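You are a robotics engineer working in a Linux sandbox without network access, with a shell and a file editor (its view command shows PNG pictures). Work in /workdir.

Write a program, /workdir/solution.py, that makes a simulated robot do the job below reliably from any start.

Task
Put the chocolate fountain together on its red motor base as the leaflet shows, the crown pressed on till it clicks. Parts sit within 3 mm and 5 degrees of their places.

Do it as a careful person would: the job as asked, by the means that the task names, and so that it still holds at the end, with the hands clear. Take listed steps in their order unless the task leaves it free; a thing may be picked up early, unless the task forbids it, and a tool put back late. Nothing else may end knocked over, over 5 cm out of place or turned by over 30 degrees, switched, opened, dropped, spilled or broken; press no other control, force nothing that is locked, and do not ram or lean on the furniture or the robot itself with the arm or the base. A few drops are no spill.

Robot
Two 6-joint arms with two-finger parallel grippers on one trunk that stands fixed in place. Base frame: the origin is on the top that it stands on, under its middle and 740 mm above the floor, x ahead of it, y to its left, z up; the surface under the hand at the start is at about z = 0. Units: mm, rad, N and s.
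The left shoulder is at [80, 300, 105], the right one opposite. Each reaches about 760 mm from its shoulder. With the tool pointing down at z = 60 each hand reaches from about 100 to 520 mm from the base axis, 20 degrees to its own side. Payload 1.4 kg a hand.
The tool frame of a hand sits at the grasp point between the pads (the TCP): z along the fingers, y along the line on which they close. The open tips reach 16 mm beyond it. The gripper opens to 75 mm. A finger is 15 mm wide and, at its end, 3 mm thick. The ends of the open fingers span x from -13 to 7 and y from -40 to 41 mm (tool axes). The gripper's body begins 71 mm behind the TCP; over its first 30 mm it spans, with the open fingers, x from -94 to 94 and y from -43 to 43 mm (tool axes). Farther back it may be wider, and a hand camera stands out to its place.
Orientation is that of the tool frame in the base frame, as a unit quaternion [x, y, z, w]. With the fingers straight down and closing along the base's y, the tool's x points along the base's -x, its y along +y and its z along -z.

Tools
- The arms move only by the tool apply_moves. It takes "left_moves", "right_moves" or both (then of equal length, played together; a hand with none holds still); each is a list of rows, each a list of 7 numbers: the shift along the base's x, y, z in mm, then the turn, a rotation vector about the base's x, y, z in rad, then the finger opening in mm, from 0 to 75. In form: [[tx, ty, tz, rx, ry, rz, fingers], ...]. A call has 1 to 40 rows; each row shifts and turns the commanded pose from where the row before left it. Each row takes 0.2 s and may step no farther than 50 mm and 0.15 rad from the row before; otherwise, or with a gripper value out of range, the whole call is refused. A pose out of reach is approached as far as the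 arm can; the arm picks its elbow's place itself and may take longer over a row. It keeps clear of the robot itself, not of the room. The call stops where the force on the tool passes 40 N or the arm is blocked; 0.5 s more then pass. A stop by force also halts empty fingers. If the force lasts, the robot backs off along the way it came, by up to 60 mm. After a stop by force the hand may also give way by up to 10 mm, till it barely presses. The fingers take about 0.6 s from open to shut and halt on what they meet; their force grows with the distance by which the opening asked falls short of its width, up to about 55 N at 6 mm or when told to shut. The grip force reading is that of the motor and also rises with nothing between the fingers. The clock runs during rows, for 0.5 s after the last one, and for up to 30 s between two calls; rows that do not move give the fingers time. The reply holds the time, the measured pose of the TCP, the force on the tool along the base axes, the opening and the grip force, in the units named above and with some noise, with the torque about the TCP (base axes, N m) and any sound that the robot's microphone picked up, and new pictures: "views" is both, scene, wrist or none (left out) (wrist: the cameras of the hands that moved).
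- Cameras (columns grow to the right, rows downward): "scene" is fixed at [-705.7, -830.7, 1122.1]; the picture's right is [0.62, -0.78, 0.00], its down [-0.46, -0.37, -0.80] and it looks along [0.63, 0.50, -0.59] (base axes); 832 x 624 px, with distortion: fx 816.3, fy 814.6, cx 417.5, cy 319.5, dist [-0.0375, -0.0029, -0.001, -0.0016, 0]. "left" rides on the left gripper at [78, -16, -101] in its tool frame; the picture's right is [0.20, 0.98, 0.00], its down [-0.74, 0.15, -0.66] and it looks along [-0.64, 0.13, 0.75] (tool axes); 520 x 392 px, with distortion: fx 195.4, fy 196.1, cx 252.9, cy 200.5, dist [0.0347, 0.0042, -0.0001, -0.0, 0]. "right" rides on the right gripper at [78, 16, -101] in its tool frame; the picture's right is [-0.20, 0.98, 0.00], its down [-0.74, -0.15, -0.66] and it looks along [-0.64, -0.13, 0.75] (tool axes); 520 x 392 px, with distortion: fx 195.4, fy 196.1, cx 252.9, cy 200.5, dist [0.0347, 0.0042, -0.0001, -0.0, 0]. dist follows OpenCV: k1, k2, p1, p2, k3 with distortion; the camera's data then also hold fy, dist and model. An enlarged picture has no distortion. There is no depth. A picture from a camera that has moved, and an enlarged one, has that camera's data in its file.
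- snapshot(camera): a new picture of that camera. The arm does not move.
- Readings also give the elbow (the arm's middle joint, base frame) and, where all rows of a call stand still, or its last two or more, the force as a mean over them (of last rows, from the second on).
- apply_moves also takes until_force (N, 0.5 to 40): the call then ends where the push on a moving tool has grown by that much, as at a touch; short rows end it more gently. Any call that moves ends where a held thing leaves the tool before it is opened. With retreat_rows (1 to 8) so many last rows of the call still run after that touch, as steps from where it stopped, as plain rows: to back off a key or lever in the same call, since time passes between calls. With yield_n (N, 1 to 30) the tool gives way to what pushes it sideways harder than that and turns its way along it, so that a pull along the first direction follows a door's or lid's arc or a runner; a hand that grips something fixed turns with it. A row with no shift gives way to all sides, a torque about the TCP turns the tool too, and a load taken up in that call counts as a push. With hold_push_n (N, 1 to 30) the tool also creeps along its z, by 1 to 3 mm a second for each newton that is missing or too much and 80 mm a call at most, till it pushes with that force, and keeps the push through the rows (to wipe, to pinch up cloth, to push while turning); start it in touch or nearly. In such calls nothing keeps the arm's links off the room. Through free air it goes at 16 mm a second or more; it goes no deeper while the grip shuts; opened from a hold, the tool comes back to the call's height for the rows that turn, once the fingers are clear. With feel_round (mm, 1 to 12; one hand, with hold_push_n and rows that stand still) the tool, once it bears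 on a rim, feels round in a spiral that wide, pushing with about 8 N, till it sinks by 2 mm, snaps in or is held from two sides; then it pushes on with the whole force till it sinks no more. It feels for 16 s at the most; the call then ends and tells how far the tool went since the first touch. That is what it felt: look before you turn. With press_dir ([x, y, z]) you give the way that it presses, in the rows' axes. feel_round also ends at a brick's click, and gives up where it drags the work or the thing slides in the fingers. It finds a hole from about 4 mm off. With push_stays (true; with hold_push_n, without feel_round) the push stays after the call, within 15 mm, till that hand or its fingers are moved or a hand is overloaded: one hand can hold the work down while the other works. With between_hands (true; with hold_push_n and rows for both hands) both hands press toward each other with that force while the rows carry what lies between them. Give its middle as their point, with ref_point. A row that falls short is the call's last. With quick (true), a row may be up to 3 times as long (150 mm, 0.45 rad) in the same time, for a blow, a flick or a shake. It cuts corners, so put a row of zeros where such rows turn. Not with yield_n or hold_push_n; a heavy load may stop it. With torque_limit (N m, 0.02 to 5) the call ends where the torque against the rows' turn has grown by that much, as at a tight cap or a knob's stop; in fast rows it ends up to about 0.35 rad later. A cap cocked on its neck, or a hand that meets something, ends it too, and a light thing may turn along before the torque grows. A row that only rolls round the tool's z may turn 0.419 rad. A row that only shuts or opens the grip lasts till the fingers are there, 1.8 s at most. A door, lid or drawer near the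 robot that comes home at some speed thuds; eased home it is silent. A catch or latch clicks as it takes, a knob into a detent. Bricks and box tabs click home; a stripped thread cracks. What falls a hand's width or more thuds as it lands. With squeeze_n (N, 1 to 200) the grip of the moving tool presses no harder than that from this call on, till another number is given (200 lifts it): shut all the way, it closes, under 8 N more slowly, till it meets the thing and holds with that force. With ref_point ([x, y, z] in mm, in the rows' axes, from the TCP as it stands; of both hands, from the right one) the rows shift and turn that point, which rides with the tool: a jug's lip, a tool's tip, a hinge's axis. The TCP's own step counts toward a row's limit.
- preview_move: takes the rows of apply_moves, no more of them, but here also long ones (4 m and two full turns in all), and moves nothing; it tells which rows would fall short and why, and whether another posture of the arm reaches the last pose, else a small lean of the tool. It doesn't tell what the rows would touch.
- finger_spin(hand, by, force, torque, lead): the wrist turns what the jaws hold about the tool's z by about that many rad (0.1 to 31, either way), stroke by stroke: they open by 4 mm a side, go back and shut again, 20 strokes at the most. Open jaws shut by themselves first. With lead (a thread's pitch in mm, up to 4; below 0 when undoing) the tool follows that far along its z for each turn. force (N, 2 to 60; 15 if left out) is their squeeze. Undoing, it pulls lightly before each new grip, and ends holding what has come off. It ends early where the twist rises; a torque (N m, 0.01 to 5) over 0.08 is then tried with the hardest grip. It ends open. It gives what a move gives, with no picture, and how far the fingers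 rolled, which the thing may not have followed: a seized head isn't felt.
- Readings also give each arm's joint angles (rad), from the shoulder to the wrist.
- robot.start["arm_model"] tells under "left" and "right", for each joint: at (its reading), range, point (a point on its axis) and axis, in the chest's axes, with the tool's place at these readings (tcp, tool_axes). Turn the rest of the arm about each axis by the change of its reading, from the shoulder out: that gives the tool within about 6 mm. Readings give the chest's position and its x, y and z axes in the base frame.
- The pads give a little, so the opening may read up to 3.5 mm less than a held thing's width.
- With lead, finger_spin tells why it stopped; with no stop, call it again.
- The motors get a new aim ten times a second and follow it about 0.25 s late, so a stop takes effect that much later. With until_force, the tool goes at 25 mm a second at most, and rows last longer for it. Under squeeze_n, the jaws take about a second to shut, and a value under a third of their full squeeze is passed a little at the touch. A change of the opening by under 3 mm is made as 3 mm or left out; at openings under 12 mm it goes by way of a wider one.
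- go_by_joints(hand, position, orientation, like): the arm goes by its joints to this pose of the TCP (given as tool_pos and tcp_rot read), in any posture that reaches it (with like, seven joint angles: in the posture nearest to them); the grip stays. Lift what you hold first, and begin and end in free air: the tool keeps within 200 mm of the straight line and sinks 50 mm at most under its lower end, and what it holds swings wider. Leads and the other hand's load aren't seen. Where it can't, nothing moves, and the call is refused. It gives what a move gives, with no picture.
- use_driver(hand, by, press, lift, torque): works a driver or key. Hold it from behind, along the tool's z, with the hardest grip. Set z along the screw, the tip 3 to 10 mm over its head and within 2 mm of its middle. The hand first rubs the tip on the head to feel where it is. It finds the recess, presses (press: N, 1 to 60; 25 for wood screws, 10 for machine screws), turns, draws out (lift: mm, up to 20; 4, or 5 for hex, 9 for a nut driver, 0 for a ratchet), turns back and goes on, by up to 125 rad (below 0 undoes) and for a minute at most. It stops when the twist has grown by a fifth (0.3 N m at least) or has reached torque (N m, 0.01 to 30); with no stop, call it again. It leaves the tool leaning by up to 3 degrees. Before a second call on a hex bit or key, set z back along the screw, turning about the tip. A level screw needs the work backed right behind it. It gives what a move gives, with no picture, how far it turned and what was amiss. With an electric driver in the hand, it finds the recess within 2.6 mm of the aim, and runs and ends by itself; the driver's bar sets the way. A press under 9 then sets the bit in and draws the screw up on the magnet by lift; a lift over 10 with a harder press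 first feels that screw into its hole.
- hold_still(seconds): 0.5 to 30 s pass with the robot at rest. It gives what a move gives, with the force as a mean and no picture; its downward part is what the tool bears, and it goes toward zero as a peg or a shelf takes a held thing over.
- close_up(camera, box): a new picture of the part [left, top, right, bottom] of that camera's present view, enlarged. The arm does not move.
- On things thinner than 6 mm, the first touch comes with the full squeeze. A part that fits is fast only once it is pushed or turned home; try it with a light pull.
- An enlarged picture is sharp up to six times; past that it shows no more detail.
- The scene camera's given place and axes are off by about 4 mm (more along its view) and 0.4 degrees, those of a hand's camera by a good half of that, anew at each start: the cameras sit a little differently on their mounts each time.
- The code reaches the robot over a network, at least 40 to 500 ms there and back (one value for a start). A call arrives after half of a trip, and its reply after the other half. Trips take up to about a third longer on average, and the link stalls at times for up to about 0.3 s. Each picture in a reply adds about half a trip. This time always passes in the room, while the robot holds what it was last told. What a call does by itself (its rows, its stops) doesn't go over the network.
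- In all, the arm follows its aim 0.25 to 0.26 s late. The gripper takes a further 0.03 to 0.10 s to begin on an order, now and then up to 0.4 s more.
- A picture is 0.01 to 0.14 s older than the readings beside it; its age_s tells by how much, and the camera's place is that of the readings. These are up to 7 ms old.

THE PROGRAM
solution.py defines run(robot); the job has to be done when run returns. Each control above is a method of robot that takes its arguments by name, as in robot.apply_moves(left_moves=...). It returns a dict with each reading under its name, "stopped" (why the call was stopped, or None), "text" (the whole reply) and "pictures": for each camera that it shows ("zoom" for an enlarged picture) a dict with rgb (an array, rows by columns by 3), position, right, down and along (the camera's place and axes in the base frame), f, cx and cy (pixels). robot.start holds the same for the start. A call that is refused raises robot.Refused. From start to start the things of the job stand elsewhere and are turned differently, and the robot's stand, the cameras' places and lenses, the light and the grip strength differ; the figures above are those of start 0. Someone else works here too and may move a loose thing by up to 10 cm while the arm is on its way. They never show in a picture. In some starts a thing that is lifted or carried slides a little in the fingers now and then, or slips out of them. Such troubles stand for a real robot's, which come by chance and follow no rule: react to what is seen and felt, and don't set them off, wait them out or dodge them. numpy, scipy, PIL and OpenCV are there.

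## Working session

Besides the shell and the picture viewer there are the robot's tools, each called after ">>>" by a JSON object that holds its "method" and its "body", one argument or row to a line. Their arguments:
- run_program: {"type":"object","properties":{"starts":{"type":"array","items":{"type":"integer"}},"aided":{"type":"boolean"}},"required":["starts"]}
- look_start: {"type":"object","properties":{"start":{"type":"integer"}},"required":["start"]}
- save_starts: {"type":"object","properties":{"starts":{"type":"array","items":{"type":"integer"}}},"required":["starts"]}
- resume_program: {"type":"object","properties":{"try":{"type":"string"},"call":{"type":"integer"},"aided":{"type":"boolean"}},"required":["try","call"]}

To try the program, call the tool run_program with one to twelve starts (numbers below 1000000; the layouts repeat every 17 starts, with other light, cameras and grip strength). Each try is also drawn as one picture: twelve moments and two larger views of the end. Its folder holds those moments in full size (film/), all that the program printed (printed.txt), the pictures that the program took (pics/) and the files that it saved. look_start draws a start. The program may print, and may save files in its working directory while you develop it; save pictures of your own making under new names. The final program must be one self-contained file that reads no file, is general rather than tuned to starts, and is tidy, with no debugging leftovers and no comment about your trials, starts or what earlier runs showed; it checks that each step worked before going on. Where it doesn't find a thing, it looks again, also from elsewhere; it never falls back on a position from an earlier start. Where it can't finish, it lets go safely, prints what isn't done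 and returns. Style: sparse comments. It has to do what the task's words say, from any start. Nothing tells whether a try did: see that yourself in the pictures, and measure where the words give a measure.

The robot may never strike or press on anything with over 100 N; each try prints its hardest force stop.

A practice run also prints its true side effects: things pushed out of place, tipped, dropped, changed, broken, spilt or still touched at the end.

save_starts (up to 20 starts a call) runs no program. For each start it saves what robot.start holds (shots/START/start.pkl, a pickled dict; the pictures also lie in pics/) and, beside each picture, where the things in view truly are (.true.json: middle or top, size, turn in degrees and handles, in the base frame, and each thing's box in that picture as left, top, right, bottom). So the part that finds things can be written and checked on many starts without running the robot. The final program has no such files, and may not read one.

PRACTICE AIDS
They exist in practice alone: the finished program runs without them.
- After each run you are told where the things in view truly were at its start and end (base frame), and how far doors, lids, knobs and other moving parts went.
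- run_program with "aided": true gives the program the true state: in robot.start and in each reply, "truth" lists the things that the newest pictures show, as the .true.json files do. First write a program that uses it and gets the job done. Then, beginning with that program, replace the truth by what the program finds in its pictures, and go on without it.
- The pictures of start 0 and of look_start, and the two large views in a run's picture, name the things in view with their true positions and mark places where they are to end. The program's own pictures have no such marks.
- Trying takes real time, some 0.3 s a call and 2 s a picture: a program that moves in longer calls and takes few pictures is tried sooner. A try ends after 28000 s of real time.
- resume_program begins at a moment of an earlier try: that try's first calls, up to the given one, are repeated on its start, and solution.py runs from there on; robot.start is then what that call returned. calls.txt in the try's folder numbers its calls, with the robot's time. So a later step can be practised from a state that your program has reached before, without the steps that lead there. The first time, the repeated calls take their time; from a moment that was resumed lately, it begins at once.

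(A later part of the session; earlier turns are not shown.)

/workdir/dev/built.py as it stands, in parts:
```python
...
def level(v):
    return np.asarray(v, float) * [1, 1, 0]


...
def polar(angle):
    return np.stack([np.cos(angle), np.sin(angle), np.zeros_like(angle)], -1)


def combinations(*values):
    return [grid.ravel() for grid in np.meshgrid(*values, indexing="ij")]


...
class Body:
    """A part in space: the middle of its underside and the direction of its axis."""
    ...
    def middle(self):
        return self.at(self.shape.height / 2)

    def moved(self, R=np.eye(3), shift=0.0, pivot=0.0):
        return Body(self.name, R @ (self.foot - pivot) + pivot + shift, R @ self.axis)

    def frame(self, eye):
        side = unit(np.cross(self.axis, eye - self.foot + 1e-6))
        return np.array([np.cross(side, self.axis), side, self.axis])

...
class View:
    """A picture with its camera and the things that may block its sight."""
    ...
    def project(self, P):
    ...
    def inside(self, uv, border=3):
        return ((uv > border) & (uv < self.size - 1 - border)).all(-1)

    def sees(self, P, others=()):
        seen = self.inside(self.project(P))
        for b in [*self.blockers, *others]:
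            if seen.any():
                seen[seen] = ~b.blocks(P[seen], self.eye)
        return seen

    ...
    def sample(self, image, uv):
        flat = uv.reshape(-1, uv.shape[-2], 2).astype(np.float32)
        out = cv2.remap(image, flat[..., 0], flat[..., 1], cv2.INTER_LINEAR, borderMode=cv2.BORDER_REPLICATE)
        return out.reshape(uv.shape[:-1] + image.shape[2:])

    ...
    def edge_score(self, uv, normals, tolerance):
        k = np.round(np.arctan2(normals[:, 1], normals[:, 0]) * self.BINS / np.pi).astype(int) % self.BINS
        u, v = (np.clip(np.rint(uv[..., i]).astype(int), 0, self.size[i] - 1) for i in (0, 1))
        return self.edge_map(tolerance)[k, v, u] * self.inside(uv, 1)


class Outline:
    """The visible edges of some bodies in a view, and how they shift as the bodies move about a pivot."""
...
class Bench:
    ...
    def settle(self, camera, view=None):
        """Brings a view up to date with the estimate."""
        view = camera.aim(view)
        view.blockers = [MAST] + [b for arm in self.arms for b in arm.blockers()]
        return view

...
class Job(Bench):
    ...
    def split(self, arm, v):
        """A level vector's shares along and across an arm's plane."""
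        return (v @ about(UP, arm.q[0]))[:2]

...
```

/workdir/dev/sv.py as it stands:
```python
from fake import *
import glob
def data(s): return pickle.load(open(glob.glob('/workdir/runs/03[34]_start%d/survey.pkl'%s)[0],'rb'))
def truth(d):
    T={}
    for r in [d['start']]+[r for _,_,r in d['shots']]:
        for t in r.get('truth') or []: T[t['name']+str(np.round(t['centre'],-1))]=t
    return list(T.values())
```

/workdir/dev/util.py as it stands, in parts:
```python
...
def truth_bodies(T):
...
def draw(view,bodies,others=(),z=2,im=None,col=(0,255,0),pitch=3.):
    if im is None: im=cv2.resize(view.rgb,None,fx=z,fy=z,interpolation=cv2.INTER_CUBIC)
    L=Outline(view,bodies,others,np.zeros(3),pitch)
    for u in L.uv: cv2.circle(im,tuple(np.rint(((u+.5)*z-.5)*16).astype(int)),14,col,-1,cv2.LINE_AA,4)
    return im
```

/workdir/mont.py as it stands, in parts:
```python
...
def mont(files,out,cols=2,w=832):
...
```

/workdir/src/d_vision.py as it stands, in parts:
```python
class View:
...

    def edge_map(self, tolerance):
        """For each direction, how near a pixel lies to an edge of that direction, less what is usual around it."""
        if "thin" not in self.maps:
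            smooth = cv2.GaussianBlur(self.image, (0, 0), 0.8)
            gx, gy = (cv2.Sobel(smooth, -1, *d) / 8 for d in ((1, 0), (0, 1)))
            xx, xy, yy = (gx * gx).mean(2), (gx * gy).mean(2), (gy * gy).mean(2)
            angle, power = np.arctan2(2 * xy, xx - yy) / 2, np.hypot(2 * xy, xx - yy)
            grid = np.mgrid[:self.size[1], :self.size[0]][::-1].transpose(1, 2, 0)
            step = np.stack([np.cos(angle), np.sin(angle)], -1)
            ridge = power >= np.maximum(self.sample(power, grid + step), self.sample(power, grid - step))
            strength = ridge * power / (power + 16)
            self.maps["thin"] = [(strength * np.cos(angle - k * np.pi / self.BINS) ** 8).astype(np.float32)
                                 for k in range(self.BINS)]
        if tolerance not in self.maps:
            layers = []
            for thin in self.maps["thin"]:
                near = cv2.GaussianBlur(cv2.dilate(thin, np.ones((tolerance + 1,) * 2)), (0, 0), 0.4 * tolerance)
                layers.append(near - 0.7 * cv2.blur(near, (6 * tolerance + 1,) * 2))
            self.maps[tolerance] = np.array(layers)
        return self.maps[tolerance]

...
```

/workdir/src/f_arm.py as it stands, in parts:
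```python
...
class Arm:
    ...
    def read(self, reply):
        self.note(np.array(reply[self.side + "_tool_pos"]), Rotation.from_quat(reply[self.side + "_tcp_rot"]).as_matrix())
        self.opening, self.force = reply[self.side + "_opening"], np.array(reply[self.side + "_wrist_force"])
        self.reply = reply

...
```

View /workdir/pics/a.png

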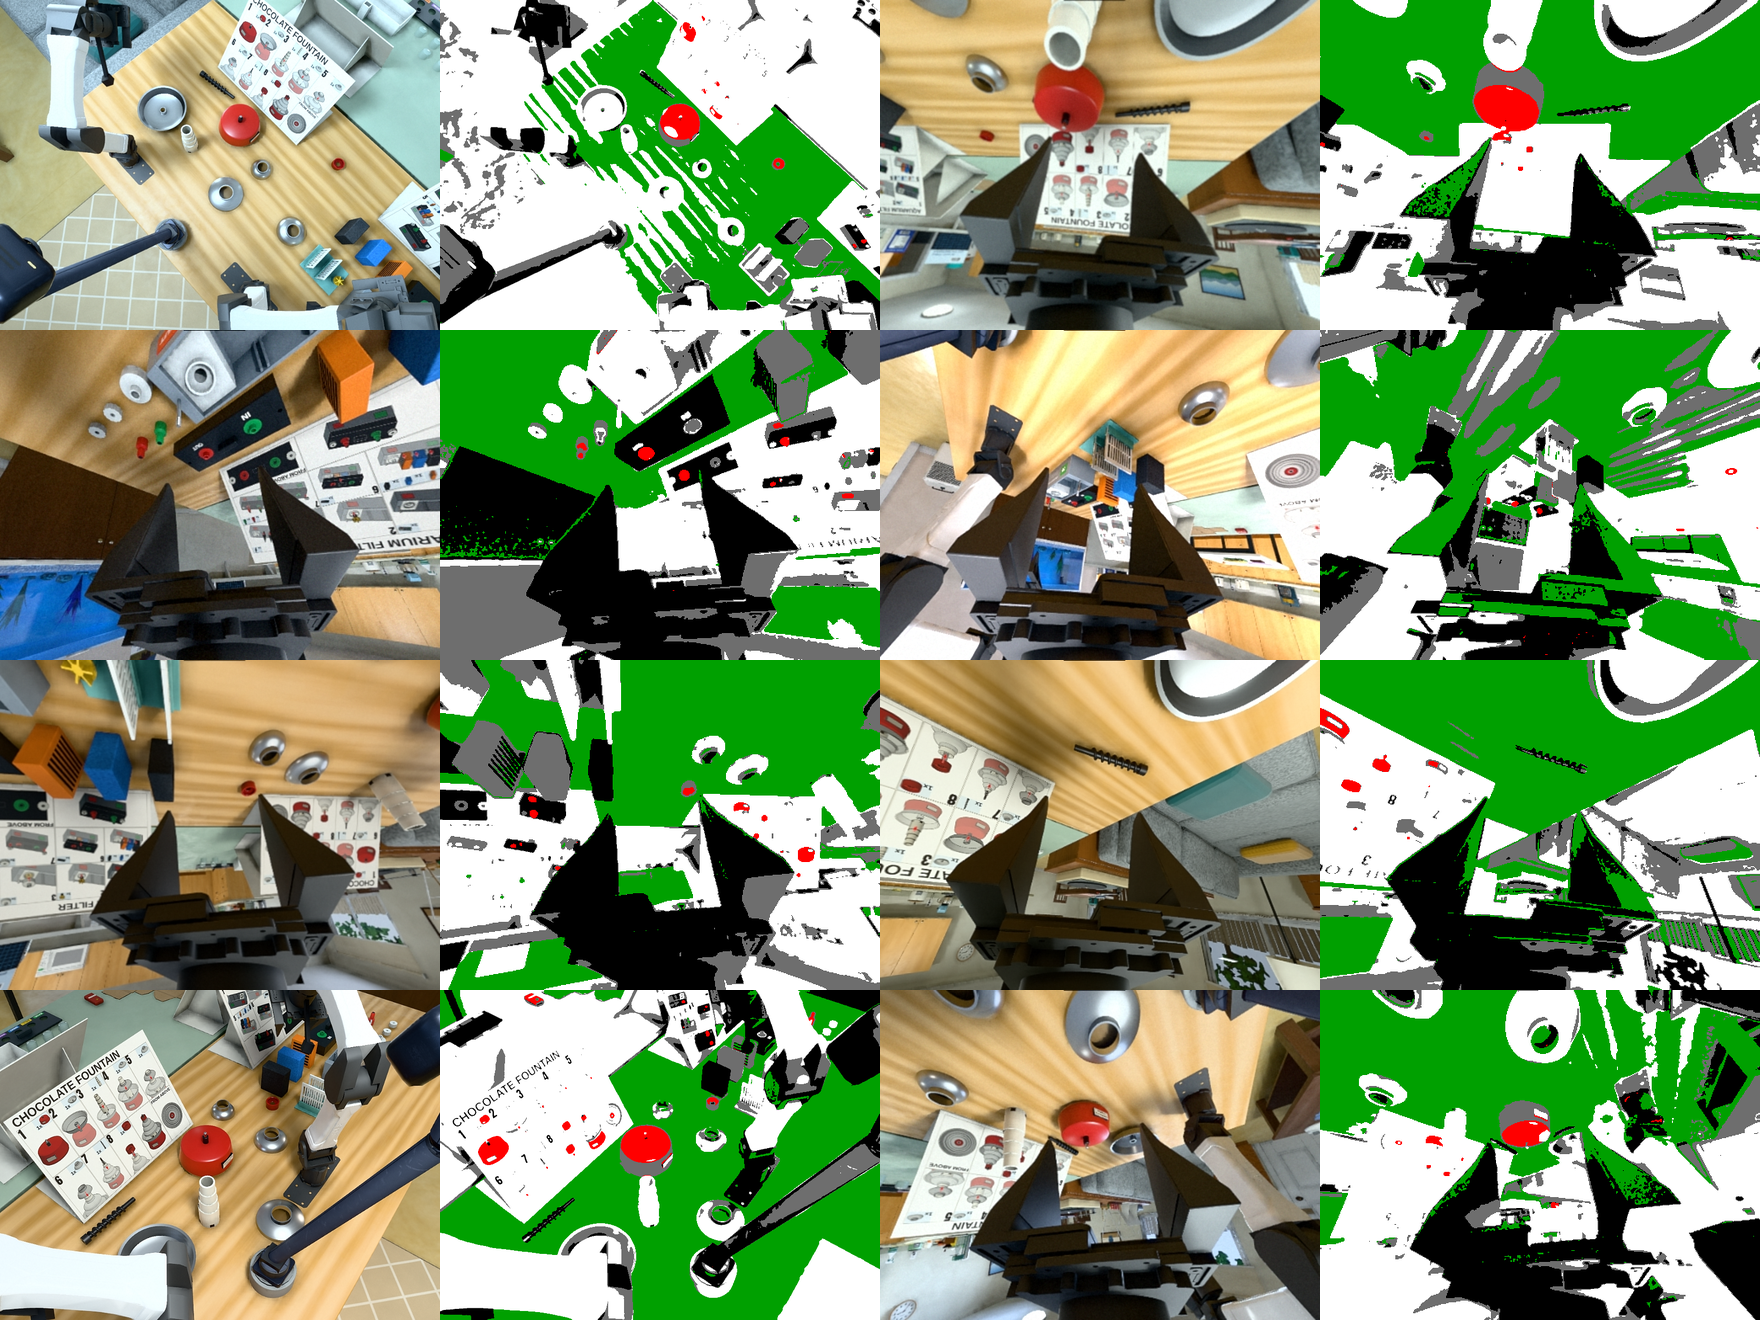

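```bash
cd /workdir && cat > src/i_find.py <<'E'
PAINT = dict(base="red", crown="red", tower="pale", auger="dark", basin="steel", large="steel", medium="steel", small="steel")
LYING = dict(auger=11.3, tower=22, crown=20)


def paint_maps(view):
    """Which pixels show the table's wood, and which have each of the parts' colours."""
    if "paint" not in view.maps:
        smooth = cv2.GaussianBlur(view.rgb.astype(np.float32) / 255, (0, 0), 0.8)
        hsv = cv2.cvtColor(smooth, cv2.COLOR_RGB2HSV)
        hue, sat, value = np.moveaxis(hsv, 2, 0)
        uv = view.project(np.array(combinations(np.linspace(80, 450, 30), np.linspace(-450, 500, 60), [0])).T)
        h, s, v = view.sample(hsv, uv[None])[0].T
        bare = view.inside(uv) & (h > 25) & (h < 55) & (s > 0.2) & (s < 0.8) & (v > 0.25)
        h, s = (np.median(np.r_[x[bare], [usual] * 20]) for x, usual in ((h, 36), (s, 0.5)))
        glare = np.clip((value - 0.85) / 0.15, 0, 1)
        wood = (hue > h - 11) & (hue < h + 10 + 10 * glare) & (sat > 0.55 * s) & (sat < s + 0.33) & (value > 0.2)
        view.maps["paint"] = dict(wood=wood, red=((hue < 17) | (hue > 340)) & (sat > 0.45) & (value > 0.12),
                                  pale=(sat < 0.85 * s) & (value > 0.3), steel=sat < 0.8 * s, dark=value < 0.42,
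                                  paper=(sat < 0.45 * s) & (value > 0.45))
    return view.maps["paint"]
E
cat > dev/s2.py <<'E'
from sv import *
ims=[]
for s,k in [(17,0),(17,2),(18,4),(18,3),(31,5),(28,1),(30,0),(32,6)]:
    n,q,r=data(s)['shots'][k];v=View(r['pictures'][n]);rgb=v.rgb;o=np.full_like(rgb,110);M=paint_maps(v)
    for m,c in [('dark',(0,0,0)),('steel',(0,90,255)),('paper',(255,255,255)),('wood',(0,160,0)),('red',(255,0,0))]: o[M[m]]=c
    ims+=[o]
mont(ims,'pics/a.png',4,400)
E
python dev/s2.py
```

```text
(no output)
```

View /workdir/pics/a.png

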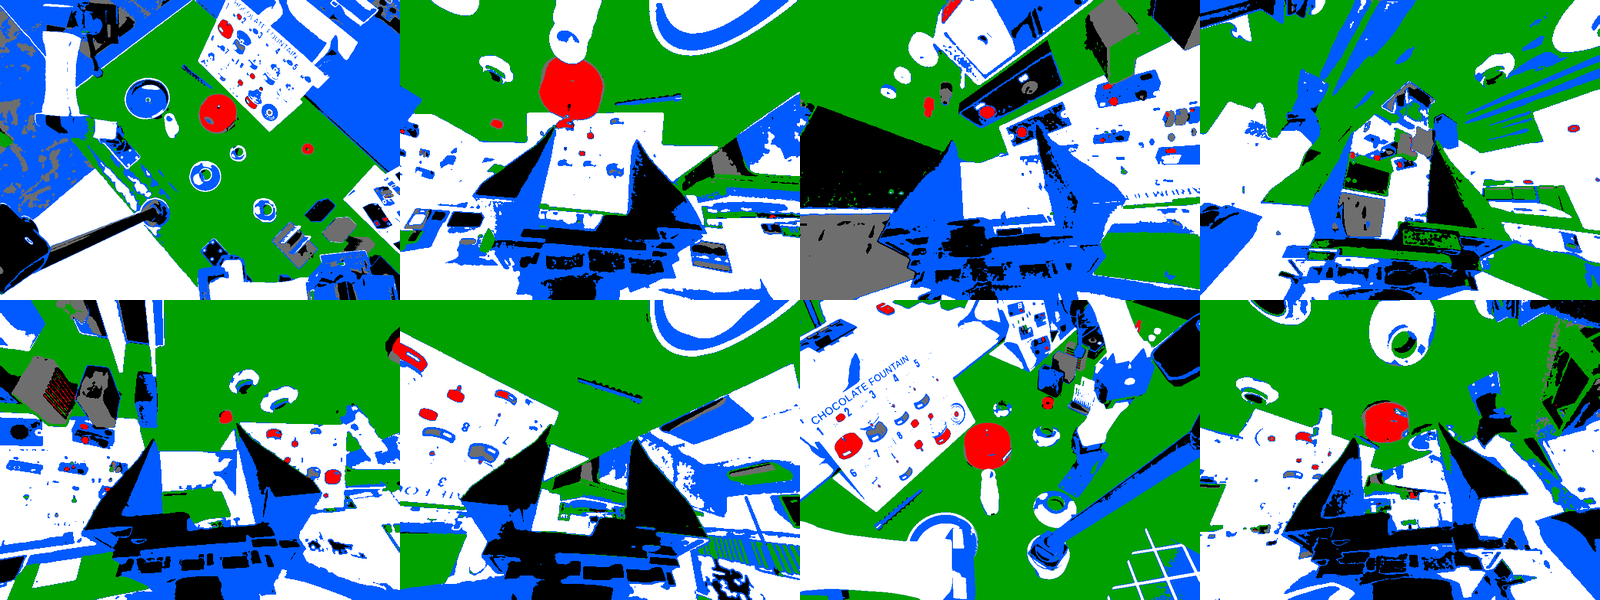

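```bash
cd /workdir && cat >> src/i_find.py <<'E'


def resting(name, place, heading=None):
    """A part on the table with its middle over a place: upright, or lying towards a heading."""
    if heading is None:
        return Body(name, level(place))
    axis = polar(heading)
    return Body(name, level(place) + LYING[name] * UP - SHAPES[name].height / 2 * axis, axis)


def likeness(view, body, shifts, others=()):
    """For a body at each shift: how much of it has its colour, and how much of the table round it is bare."""
    maps, cloud = paint_maps(view), body.cloud(body.shape.radius / 2)
    inner = 0.9 * (cloud[np.linspace(0, len(cloud) - 1, 30).astype(int)] - body.middle) + body.middle
    ways = polar(np.arange(16) * np.pi / 8)
    ring = level(cloud[(cloud @ ways.T).argmax(0)]) + 12 * ways
    shares = []
    for points, paint in ((inner, PAINT[body.name]), (ring, "wood")):
        P = shifts[:, None] + points
        uv = view.project(P)
        seen = view.sees(P.reshape(-1, 3), others).reshape(P.shape[:2]) if others else view.inside(uv)
        u, v = np.moveaxis(np.rint(uv).astype(int) * seen[..., None], 2, 0)
        shares.append((maps[paint][v, u] * seen).sum(1) / np.maximum(seen.sum(1), 0.5 * len(points)))
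    return shares


def sightings(view, name, others, lying):
    """Places on the table where a view seems to show a part, as (merit, body), the best first."""
    shape = SHAPES[name]
    step = max(shape.radius / 4, 6)
    places = np.array(combinations(np.arange(-40, 680, step), np.arange(-800, 850, step), [0])).T
    middles = places + (LYING[name] if lying else shape.height / 2) * UP
    near = cv2.dilate(paint_maps(view)[PAINT[name]].astype(np.uint8), np.ones((7, 7)))
    places = places[view.sees(middles) & (view.sample(near, view.project(middles)[:, None])[:, 0] > 0)]
    for body in others:
        if body.axis[2] > 0.7:
            places = places[norm(level(places - body.foot), axis=1) > body.shape.radius + 0.7 * shape.radius]
    if not len(places):
        return []
    headings = np.arange(18) * np.pi / 18 if lying else [None]
    scores = np.array([np.prod(likeness(view, resting(name, 0 * UP, h), places), 0) for h in headings])
    score, turn, found = scores.max(0), scores.argmax(0), []
    while len(found) < 10 and score.max() > 0.2:
        i = score.argmax()
        score[norm(places - places[i], axis=1) < max(0.7 * shape.radius, 25)] = 0
        for heading in (headings[turn[i]], headings[turn[i]] + np.pi) if lying else headings:
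            spread = [2 * step, 2 * step, 1.5, 0.01, 0.01, 0.08 if lying else 0.001]
            match = fit(view, [resting(name, places[i], heading)], spread, others)
            paint, bare = likeness(view, match.bodies[0], np.zeros((1, 3)), [MAST, *others])
            merit = match.score * min(match.count / 40, 1) * min(paint[0] / 0.55, 1) * min(bare[0] / 0.5, 1)
            found.append((merit, match.bodies[0]))
    return sorted(found, key=lambda f: -f[0])
E
cat > dev/s3.py <<'E'
from sv import *
for s in [int(a) for a in sys.argv[1:]] or range(17,34):
    d=data(s);T=truth_bodies(truth(d));job=Job(type('R',(),dict(start=d['start'])))
    n,q,r=d['shots'][0]
    for a,x in zip(job.arms,q): a.q=x
    v=job.settle(job.scene,job.scene.read(d['zoom']['pictures']['zoom']));out=[];t0=time.time()
    for name in SHAPES:
        F=sightings(v,name,[],name=='auger');t=T[name]
        ok=[norm(b.middle-t.middle)<22 and b.axis@t.axis>.9 for m,b in F]
        good=max([m for (m,b),o in zip(F,ok) if o],default=0);bad=max([m for (m,b),o in zip(F,ok) if not o],default=0)
        out.append('%s %.2f/%.2f%s'%(name[:4],good,bad,'' if v.sees(t.cloud(20)).mean()>.6 else 'h'))
    print(s,' '.join(out),'%.0fs'%(time.time()-t0),flush=True)
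E
python dev/s3.py
```

```text
Traceback (most recent call last):
  File "/workdir/dev/s3.py", line 8, in <module>
    F=sightings(v,name,[],name=='auger');t=T[name]
  File "/workdir/src/i_find.py", line 54, in sightings
    places = places[view.sees(middles) & (view.sample(near, view.project(middles)[:, None])[:, 0] > 0)]
                                          ~~~~~~~~~~~^^^^^^^^^^^^^^^^^^^^^^^^^^^^^^^^^^^^^^
  File "/workdir/src/d_vision.py", line 43, in sample
    out = cv2.remap(image, flat[..., 0], flat[..., 1], cv2.INTER_LINEAR, borderMode=cv2.BORDER_REPLICATE)
cv2.error: OpenCV(4.12.0) /io/opencv/modules/imgproc/src/imgwarp.cpp:1713: error: (-215:Assertion failed) dst.cols < SHRT_MAX && dst.rows < SHRT_MAX && src.cols < SHRT_MAX && src.rows < SHRT_MAX in function 'remap'
```

```bash
cd /workdir && python - <<'E'
s=open('src/d_vision.py').read()
s=s.replace('''    def edge_map(self, tolerance):''','''    def lookup(self, mask, P):
        """Which points fall on a mask's pixels."""
        uv = self.project(P)
        inside = self.inside(uv)
        u, v = np.moveaxis(np.rint(uv).astype(int) * inside[..., None], -1, 0)
        return inside & (mask[v, u] > 0)

    def edge_map(self, tolerance):''')
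open('src/d_vision.py','w').write(s)
s=open('src/i_find.py').read()
s=s.replace('''        uv = view.project(P)
        seen = view.sees(P.reshape(-1, 3), others).reshape(P.shape[:2]) if others else view.inside(uv)
        u, v = np.moveaxis(np.rint(uv).astype(int) * seen[..., None], 2, 0)
        shares.append((maps[paint][v, u] * seen).sum(1) / np.maximum(seen.sum(1), 0.5 * len(points)))
''','''        seen = view.sees(P[0], others) if len(P) == 1 else True
        shares.append((view.lookup(maps[paint], P) & seen).sum(1) / max(np.mean(seen), 0.5) / len(points))
''').replace("places = places[view.sees(middles) & (view.sample(near, view.project(middles)[:, None])[:, 0] > 0)]","places = places[view.sees(middles) & view.lookup(near, middles)]").replace("[MAST, *others])","others)")
open('src/i_find.py','w').write(s)
E
(python dev/s3.py 17 18 19 20 21 22 23 24 25 > /tmp/a.txt &) ; python dev/s3.py 26 27 28 29 30 31 32 33 > /tmp/b.txt; sleep 15; cat /tmp/a.txt /tmp/b.txt
```

```text
17 base 0.76/0.00 basi 0.79/0.25 towe 0.00/0.31 larg 0.76/0.32 medi 0.65/0.50 smal 0.00/0.33 auge 0.63/0.60 crow 0.68/0.29 10s
18 base 0.79/0.00 basi 0.80/0.30 towe 0.00/0.32 larg 0.77/0.33 medi 0.00/0.31 smal 0.00/0.24h auge 0.65/0.57 crow 0.73/0.33 10s
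19 base 0.68/0.00 basi 0.00/0.20 towe 0.00/0.23 larg 0.00/0.19 medi 0.00/0.26 smal 0.00/0.29 auge 0.00/0.51h crow 0.71/0.34 11s
20 base 0.83/0.00 basi 0.00/0.35h towe 0.75/0.48 larg 0.86/0.42 medi 0.79/0.49 smal 0.76/0.51 auge 0.00/0.50h crow 0.80/0.20 11s
21 base 0.70/0.00 basi 0.77/0.32 towe 0.00/0.35 larg 0.00/0.27h medi 0.73/0.32 smal 0.00/0.48h auge 0.00/0.38 crow 0.00/0.22h 10s
22 base 0.83/0.00 basi 0.00/0.37h towe 0.00/0.22 larg 0.82/0.34 medi 0.00/0.27 smal 0.00/0.16 auge 0.69/0.53 crow 0.74/0.31 11s
23 base 0.69/0.00 basi 0.78/0.26 towe 0.00/0.26 larg 0.74/0.26 medi 0.68/0.39 smal 0.00/0.23 auge 0.62/0.56 crow 0.67/0.25 12s
24 base 0.66/0.00 basi 0.57/0.39 towe 0.76/0.43 larg 0.82/0.35 medi 0.79/0.47 smal 0.73/0.44 auge 0.67/0.56 crow 0.84/0.26 10s
25 base 0.60/0.00 basi 0.78/0.18 towe 0.00/0.20 larg 0.00/0.25h medi 0.00/0.28h smal 0.00/0.20h auge 0.00/0.59 crow 0.79/0.20 5s
26 base 0.70/0.00 basi 0.75/0.27 towe 0.00/0.33 larg 0.84/0.27 medi 0.00/0.40h smal 0.00/0.37h auge 0.55/0.57 crow 0.83/0.18 10s
27 base 0.71/0.00 basi 0.87/0.31h towe 0.00/0.22 larg 0.78/0.14 medi 0.00/0.26 smal 0.00/0.22 auge 0.71/0.63 crow 0.70/0.23 11s
28 base 0.75/0.00 basi 0.84/0.29 towe 0.00/0.30 larg 0.00/0.23 medi 0.00/0.22 smal 0.00/0.29 auge 0.00/0.57h crow 0.63/0.28 11s
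29 base 0.00/0.00h basi 0.84/0.32 towe 0.74/0.29 larg 0.00/0.50h medi 0.74/0.44 smal 0.77/0.49 auge 0.00/0.47h crow 0.68/0.11 10s
30 base 0.74/0.00 basi 0.40/0.28h towe 0.85/0.40 larg 0.89/0.34 medi 0.81/0.39 smal 0.75/0.46 auge 0.00/0.47 crow 0.79/0.30 10s
31 base 0.83/0.00 basi 0.88/0.38h towe 0.76/0.46 larg 0.88/0.44 medi 0.78/0.40 smal 0.77/0.47 auge 0.56/0.66 crow 0.85/0.27 10s
32 base 0.73/0.00 basi 0.83/0.33 towe 0.70/0.35 larg 0.45/0.41 medi 0.00/0.36h smal 0.00/0.36 auge 0.56/0.57 crow 0.79/0.21h 11s
33 base 0.88/0.00 basi 0.48/0.36 towe 0.82/0.47 larg 0.87/0.44 medi 0.85/0.51 smal 0.82/0.54 auge 0.00/0.48 crow 0.83/0.22 10s
```

```bash
cd /workdir && cat > dev/s4.py <<'E'
from sv import *
ims=[]
for s in [19,28,27]:
    d=data(s);T=truth_bodies(truth(d));job=Job(type('R',(),dict(start=d['start'])))
    n,q,r=d['shots'][0]
    for a,x in zip(job.arms,q): a.q=x
    v=job.settle(job.scene,job.scene.read(d['zoom']['pictures']['zoom']));out=[]
    im=v.rgb.copy()
    for name,t in T.items():
        draw(v,[t],z=1,im=im)
        out.append('%s %.2f %.2f'%(name[:4],*np.ravel(likeness(v,t,np.zeros((1,3))))))
    print(s,*out,v.eye)
    ims.append(im)
mont(ims,'pics/a.png',3,660)
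E
python dev/s4.py
```

```text
19 base 0.90 0.69 basi 1.00 1.00 towe 0.93 0.75 larg 0.73 0.88 medi 0.57 1.00 smal 0.53 0.81 auge 0.87 0.67 crow 0.40 0.75 [ -95.4  320.  1421.3]
28 base 0.87 1.00 basi 0.96 0.67 towe 0.97 0.81 larg 0.97 1.00 medi 0.63 1.00 smal 0.57 1.00 auge 0.33 1.00 crow 0.90 1.00 [-119.7  197.  1415.2]
27 base 0.77 1.00 basi 0.47 0.75 towe 0.67 0.69 larg 0.60 1.00 medi 0.63 1.00 smal 0.40 1.00 auge 0.90 1.00 crow 0.40 0.75 [ -44.5  255.  1430.2]
```

View /workdir/pics/a.png

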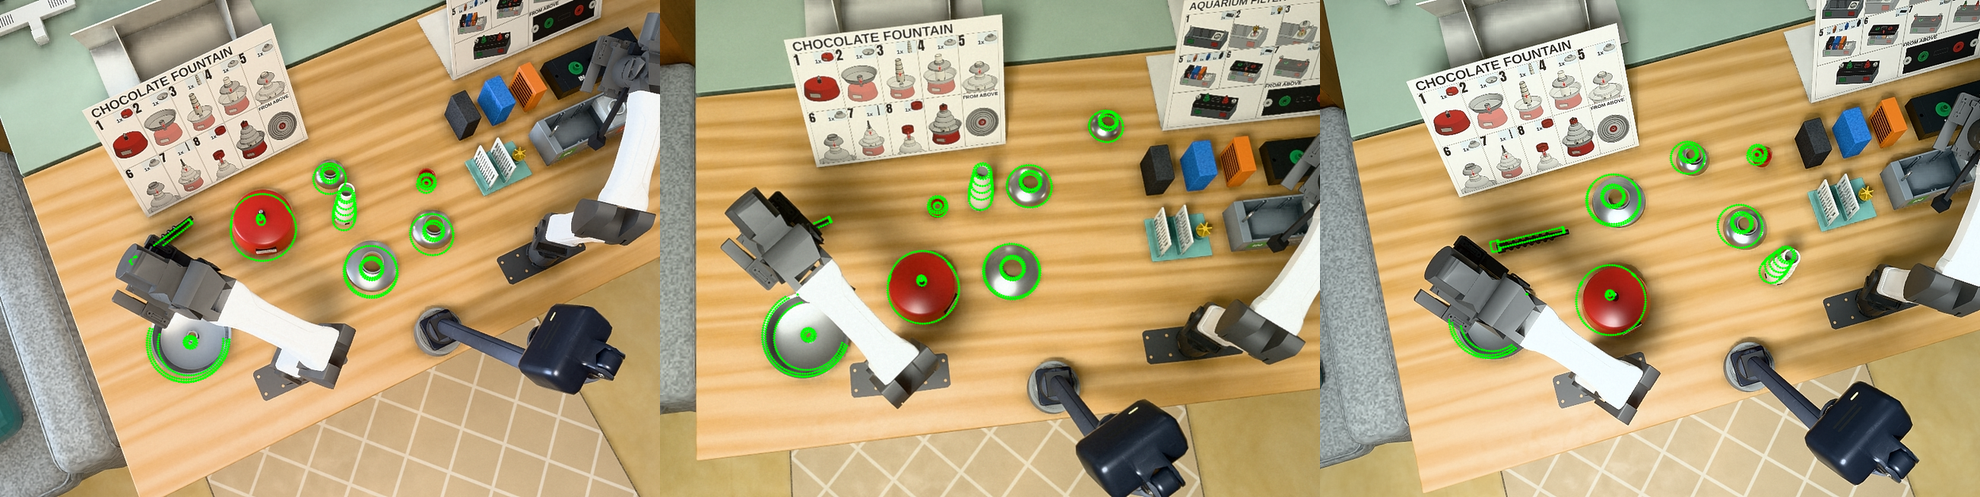

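```bash
cd /workdir && python - <<'E'
s=open('src/i_find.py').read()
i=s.index('def sightings')
s=s[:i]+'''def table_scores(view, body, places):
    """How well a body, shifted to each place, matches the colours and edges of a view."""
    scores = np.minimum(np.prod(likeness(view, body, places), 0) / 0.4, 1)
    scores[scores < 0.4] = 0
    cells = np.where(scores[:, None] > 0, np.rint(places / 45) * 45, np.nan)
    for cell in np.unique(cells[scores > 0], axis=0):
        here = (cells == cell).all(1)
        line = Outline(view, [body.moved(shift=cell)], (), cell, 4.0)
        uv = line.uv + np.einsum("nij,mj->mni", line.motion[..., :3], places[here] - cell)
        scores[here] *= view.edge_score(uv, line.normal, 4).sum(1) / (len(line.uv) + 20)
    return scores


def sightings(view, name, others, lying):
    """Places on the table where a view seems to show a part, as (merit, body), the best first."""
    shape = SHAPES[name]
    places = np.array(combinations(np.arange(-40, 680, 5), np.arange(-800, 850, 5), [0.0])).T
    middles = places + (LYING[name] if lying else shape.height / 2) * UP
    near = cv2.dilate(paint_maps(view)[PAINT[name]].astype(np.uint8), np.ones((9, 9)))
    places = places[view.sees(middles) & view.lookup(near, middles)]
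    for body in others:
        if body.axis[2] > 0.7:
            places = places[norm(level(places - body.foot), axis=1) > body.shape.radius + 0.7 * shape.radius]
    if not len(places):
        return []
    headings = np.arange(24) * np.pi / 24 if lying else [None]
    scores = np.array([table_scores(view, resting(name, 0 * UP, h), places) for h in headings])
    score, turn, found = scores.max(0), scores.argmax(0), []
    while len(found) < 4 + 6 * lying and score.max() > 0.05:
        i = score.argmax()
        score[norm(places - places[i], axis=1) < 40] = 0
        for heading in (headings[turn[i]], headings[turn[i]] + np.pi) if lying else headings:
            spread = [12, 12, 1.5, 0.01, 0.01, 0.06] if lying else [6, 6, 3, 0.01, 0.01, 0.01]
            match = fit(view, [resting(name, places[i], heading)], spread, others)
            paint, bare = likeness(view, match.bodies[0], np.zeros((1, 3)), others)
            merit = match.score * min(match.count / 40, 1) * min(paint[0] / 0.5, 1) * min(bare[0] / 0.5, 1)
            found.append((merit, match.bodies[0]))
    return sorted(found, key=lambda f: -f[0])
'''
s=s.replace("pale=(sat < 0.85 * s) & (value > 0.3), steel=sat < 0.8 * s, dark=value < 0.42,","pale=(sat < 0.8 * s) & (value > 0.3), steel=sat < 0.75 * s, dark=value < 0.42,")
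open('src/i_find.py','w').write(s)
E
cat > dev/par.sh <<'E'
#!/bin/bash
# par.sh script args... : split args over two procs
s=$1;shift;a=();b=();i=0
for x in "$@"; do if ((i++%2)); then b+=($x); else a+=($x); fi; done
export OMP_NUM_THREADS=1 OPENBLAS_NUM_THREADS=1
python $s ${a[@]} >/tmp/pa.txt 2>&1 & python $s ${b[@]} >/tmp/pb.txt 2>&1; wait; cat /tmp/pa.txt /tmp/pb.txt | sort -s -n -k1,1
E
chmod +x dev/par.sh; dev/par.sh dev/s3.py $(seq 17 33)
```

```text
17 base 0.76/0.35 basi 0.80/0.35 towe 0.69/0.40 larg 0.76/0.45 medi 0.66/0.50 smal 0.69/0.50 auge 0.63/0.69 crow 0.68/0.27 8s
18 base 0.79/0.42 basi 0.80/0.30 towe 0.71/0.44 larg 0.77/0.33 medi 0.52/0.42 smal 0.00/0.41h auge 0.61/0.56 crow 0.73/0.33 8s
19 base 0.71/0.24 basi 0.86/0.34 towe 0.71/0.37 larg 0.73/0.46 medi 0.63/0.49 smal 0.69/0.49 auge 0.39/0.60h crow 0.71/0.35 10s
20 base 0.83/0.27 basi 0.00/0.34h towe 0.75/0.46 larg 0.86/0.41 medi 0.79/0.40 smal 0.75/0.51 auge 0.00/0.55h crow 0.81/0.17 8s
21 base 0.71/0.36 basi 0.76/0.27 towe 0.00/0.36 larg 0.00/0.34h medi 0.73/0.33 smal 0.00/0.56h auge 0.58/0.71 crow 0.00/0.18h 12s
22 base 0.84/0.25 basi 0.00/0.36h towe 0.71/0.41 larg 0.81/0.42 medi 0.75/0.54 smal 0.72/0.50 auge 0.69/0.88 crow 0.75/0.31 10s
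23 base 0.73/0.25 basi 0.78/0.30 towe 0.67/0.35 larg 0.74/0.43 medi 0.68/0.43 smal 0.71/0.46 auge 0.62/0.60 crow 0.67/0.29 8s
24 base 0.75/0.34 basi 0.57/0.36 towe 0.76/0.42 larg 0.82/0.48 medi 0.79/0.42 smal 0.73/0.44 auge 0.67/0.62 crow 0.84/0.29 10s
25 base 0.69/0.41 basi 0.78/0.37 towe 0.81/0.48 larg 0.86/0.33h medi 0.86/0.56h smal 0.00/0.58h auge 0.00/0.54 crow 0.79/0.28 13s
26 base 0.76/0.42 basi 0.76/0.26 towe 0.81/0.44 larg 0.84/0.30 medi 0.00/0.41h smal 0.75/0.38h auge 0.00/0.62 crow 0.82/0.16 9s
27 base 0.72/0.22 basi 0.00/0.33h towe 0.67/0.40 larg 0.78/0.45 medi 0.83/0.58 smal 0.78/0.63 auge 0.71/0.76 crow 0.70/0.26 10s
28 base 0.77/0.25 basi 0.84/0.32 towe 0.71/0.41 larg 0.77/0.48 medi 0.77/0.49 smal 0.77/0.54 auge 0.00/0.55h crow 0.62/0.26 10s
29 base 0.00/0.00h basi 0.84/0.31 towe 0.74/0.51 larg 0.00/0.50h medi 0.74/0.53 smal 0.77/0.49 auge 0.00/0.52h crow 0.68/0.07 11s
30 base 0.77/0.32 basi 0.41/0.28h towe 0.86/0.49 larg 0.89/0.48 medi 0.81/0.34 smal 0.76/0.46 auge 0.67/0.50 crow 0.79/0.29 9s
31 base 0.83/0.29 basi 0.00/0.38h towe 0.76/0.49 larg 0.88/0.36 medi 0.77/0.39 smal 0.77/0.47 auge 0.57/0.66 crow 0.84/0.23 7s
32 base 0.80/0.32 basi 0.84/0.34 towe 0.70/0.41 larg 0.45/0.41 medi 0.00/0.37h smal 0.60/0.34 auge 0.58/0.56 crow 0.82/0.21h 8s
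33 base 0.88/0.28 basi 0.48/0.33 towe 0.82/0.42 larg 0.88/0.47 medi 0.85/0.46 smal 0.82/0.54 auge 0.74/0.69 crow 0.83/0.23 9s
```

```bash
cd /workdir && python - <<'E'
s=open('src/i_find.py').read()
s=s.replace('''    ways = polar(np.arange(16) * np.pi / 8)
    ring = level(cloud[(cloud @ ways.T).argmax(0)]) + 12 * ways
''','''    ways = polar(np.arange(33) * np.pi / 16)
    rim = level(cloud[(cloud @ ways.T).argmax(0)]) + 12 * ways
    run = np.r_[0, np.cumsum(norm(np.diff(rim, axis=0), axis=1))]
    ring = np.array([np.interp(np.arange(18) * run[-1] / 18, run, x) for x in rim.T]).T
''')
s=s.replace('''            found.append((merit, match.bodies[0]))
''','''            found.append((merit * (auger_likeness(view, match.bodies[0]) if name == "auger" else 1), match.bodies[0]))
''')
s=s.replace('''def table_scores''','''def auger_likeness(view, body):
    """Near 1 where a dark rod is thick at its foot, ribbed further on and thin at its top."""
    side = body.frame(view.eye)[1]

    def dark(low, high, *offsets):
        height, offset = combinations(np.linspace(low, high, 15), offsets)
        return view.lookup(paint_maps(view)["dark"], body.foot + np.outer(height, body.axis) + np.outer(offset, side)).mean()

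    shares = [dark(5, 155, 0), dark(3, 14, -7, 7), 1 - dark(138, 157, -10, 10), 1 - dark(-25, -10, 0), 1 - dark(170, 185, 0)]
    return 1.15 * np.prod(np.minimum(0.3 + np.array(shares), 1))


def table_scores''')
open('src/i_find.py','w').write(s)
s=open('dev/s3.py').read()
s=s.replace("for name in SHAPES:","for name in os.environ.get('N',' '.join(SHAPES)).split():").replace("from sv import *","from sv import *\nimport os")
s=s.replace("        out.append('%s %.2f/","        if 'N' in os.environ: out.append(str([(round(m,2),b.middle.round().tolist()[:2],b.axis.round(1).tolist()[:2]) for m,b in F[:2]]).replace('np.float64','')+str(t.middle.round()[:2]))\n        out.append('%s %.2f/")
open('dev/s3.py','w').write(s)
E
N=auger dev/par.sh dev/s3.py $(seq 17 33)
```

```text
17 [((0.73), [483.0, 302.0], [0.1, -1.0]), ((0.41), [92.0, 281.0], [-0.0, -1.0])][477. 298.] auge 0.73/0.41 3s
18 [((0.43), [402.0, 682.0], [-0.5, -0.8]), ((0.38), [406.0, 689.0], [-0.5, -0.8])][387. 683.] auge 0.43/0.35 4s
19 [((0.49), [473.0, 455.0], [-0.0, 1.0]), ((0.41), [482.0, -286.0], [0.8, 0.6])][454. 460.] auge 0.10/0.49h 4s
20 [((0.33), [322.0, -617.0], [1.0, -0.0]), ((0.21), [89.0, -277.0], [-0.0, 1.0])][441. 290.] auge 0.00/0.33h 4s
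21 [((0.56), [440.0, 321.0], [-0.1, -1.0]), ((0.49), [9.0, 283.0], [0.0, 1.0])][457. 321.] auge 0.56/0.49 7s
22 [((0.71), [468.0, 400.0], [-0.2, -1.0]), ((0.58), [384.0, -611.0], [0.0, -1.0])][464. 394.] auge 0.71/0.58 5s
23 [((0.64), [488.0, 389.0], [0.0, -1.0]), ((0.35), [490.0, 390.0], [-0.0, 1.0])][489. 395.] auge 0.64/0.35 3s
24 [((0.77), [457.0, 132.0], [0.0, -1.0]), ((0.32), [451.0, 133.0], [-0.0, 1.0])][455. 131.] auge 0.77/0.32 5s
25 [((0.22), [35.0, 271.0], [0.0, 1.0]), ((0.19), [470.0, 473.0], [0.1, 1.0])][448. 413.] auge 0.00/0.22 8s
26 [((0.23), [25.0, 291.0], [0.0, -1.0]), ((0.21), [25.0, 296.0], [0.0, 1.0])][413. 319.] auge 0.00/0.23 5s
27 [((0.82), [385.0, 353.0], [-0.0, -1.0]), ((0.26), [110.0, 245.0], [0.8, 0.6])][392. 364.] auge 0.82/0.26 5s
28 [((0.56), [257.0, -498.0], [-0.2, 1.0]), ((0.41), [434.0, 633.0], [-0.5, 0.9])][374. 497.] auge 0.00/0.56h 4s
29 [((0.36), [469.0, -757.0], [-0.0, -1.0]), ((0.3), [483.0, -757.0], [0.0, 1.0])][459. 350.] auge 0.00/0.36h 7s
30 [((0.77), [378.0, 116.0], [-0.1, -1.0]), ((0.49), [374.0, 116.0], [-0.1, -1.0])][393. 111.] auge 0.77/0.45 5s
31 [((0.53), [366.0, 506.0], [-0.0, -1.0]), ((0.48), [366.0, 508.0], [-0.1, 1.0])][360. 516.] auge 0.53/0.48 3s
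32 [((0.63), [476.0, 204.0], [-0.1, -1.0]), ((0.41), [478.0, 208.0], [0.1, 1.0])][482. 209.] auge 0.63/0.41 4s
33 [((0.85), [354.0, 122.0], [0.0, -1.0]), ((0.84), [354.0, 122.0], [0.0, -1.0])][362. 125.] auge 0.85/0.64 5s
```

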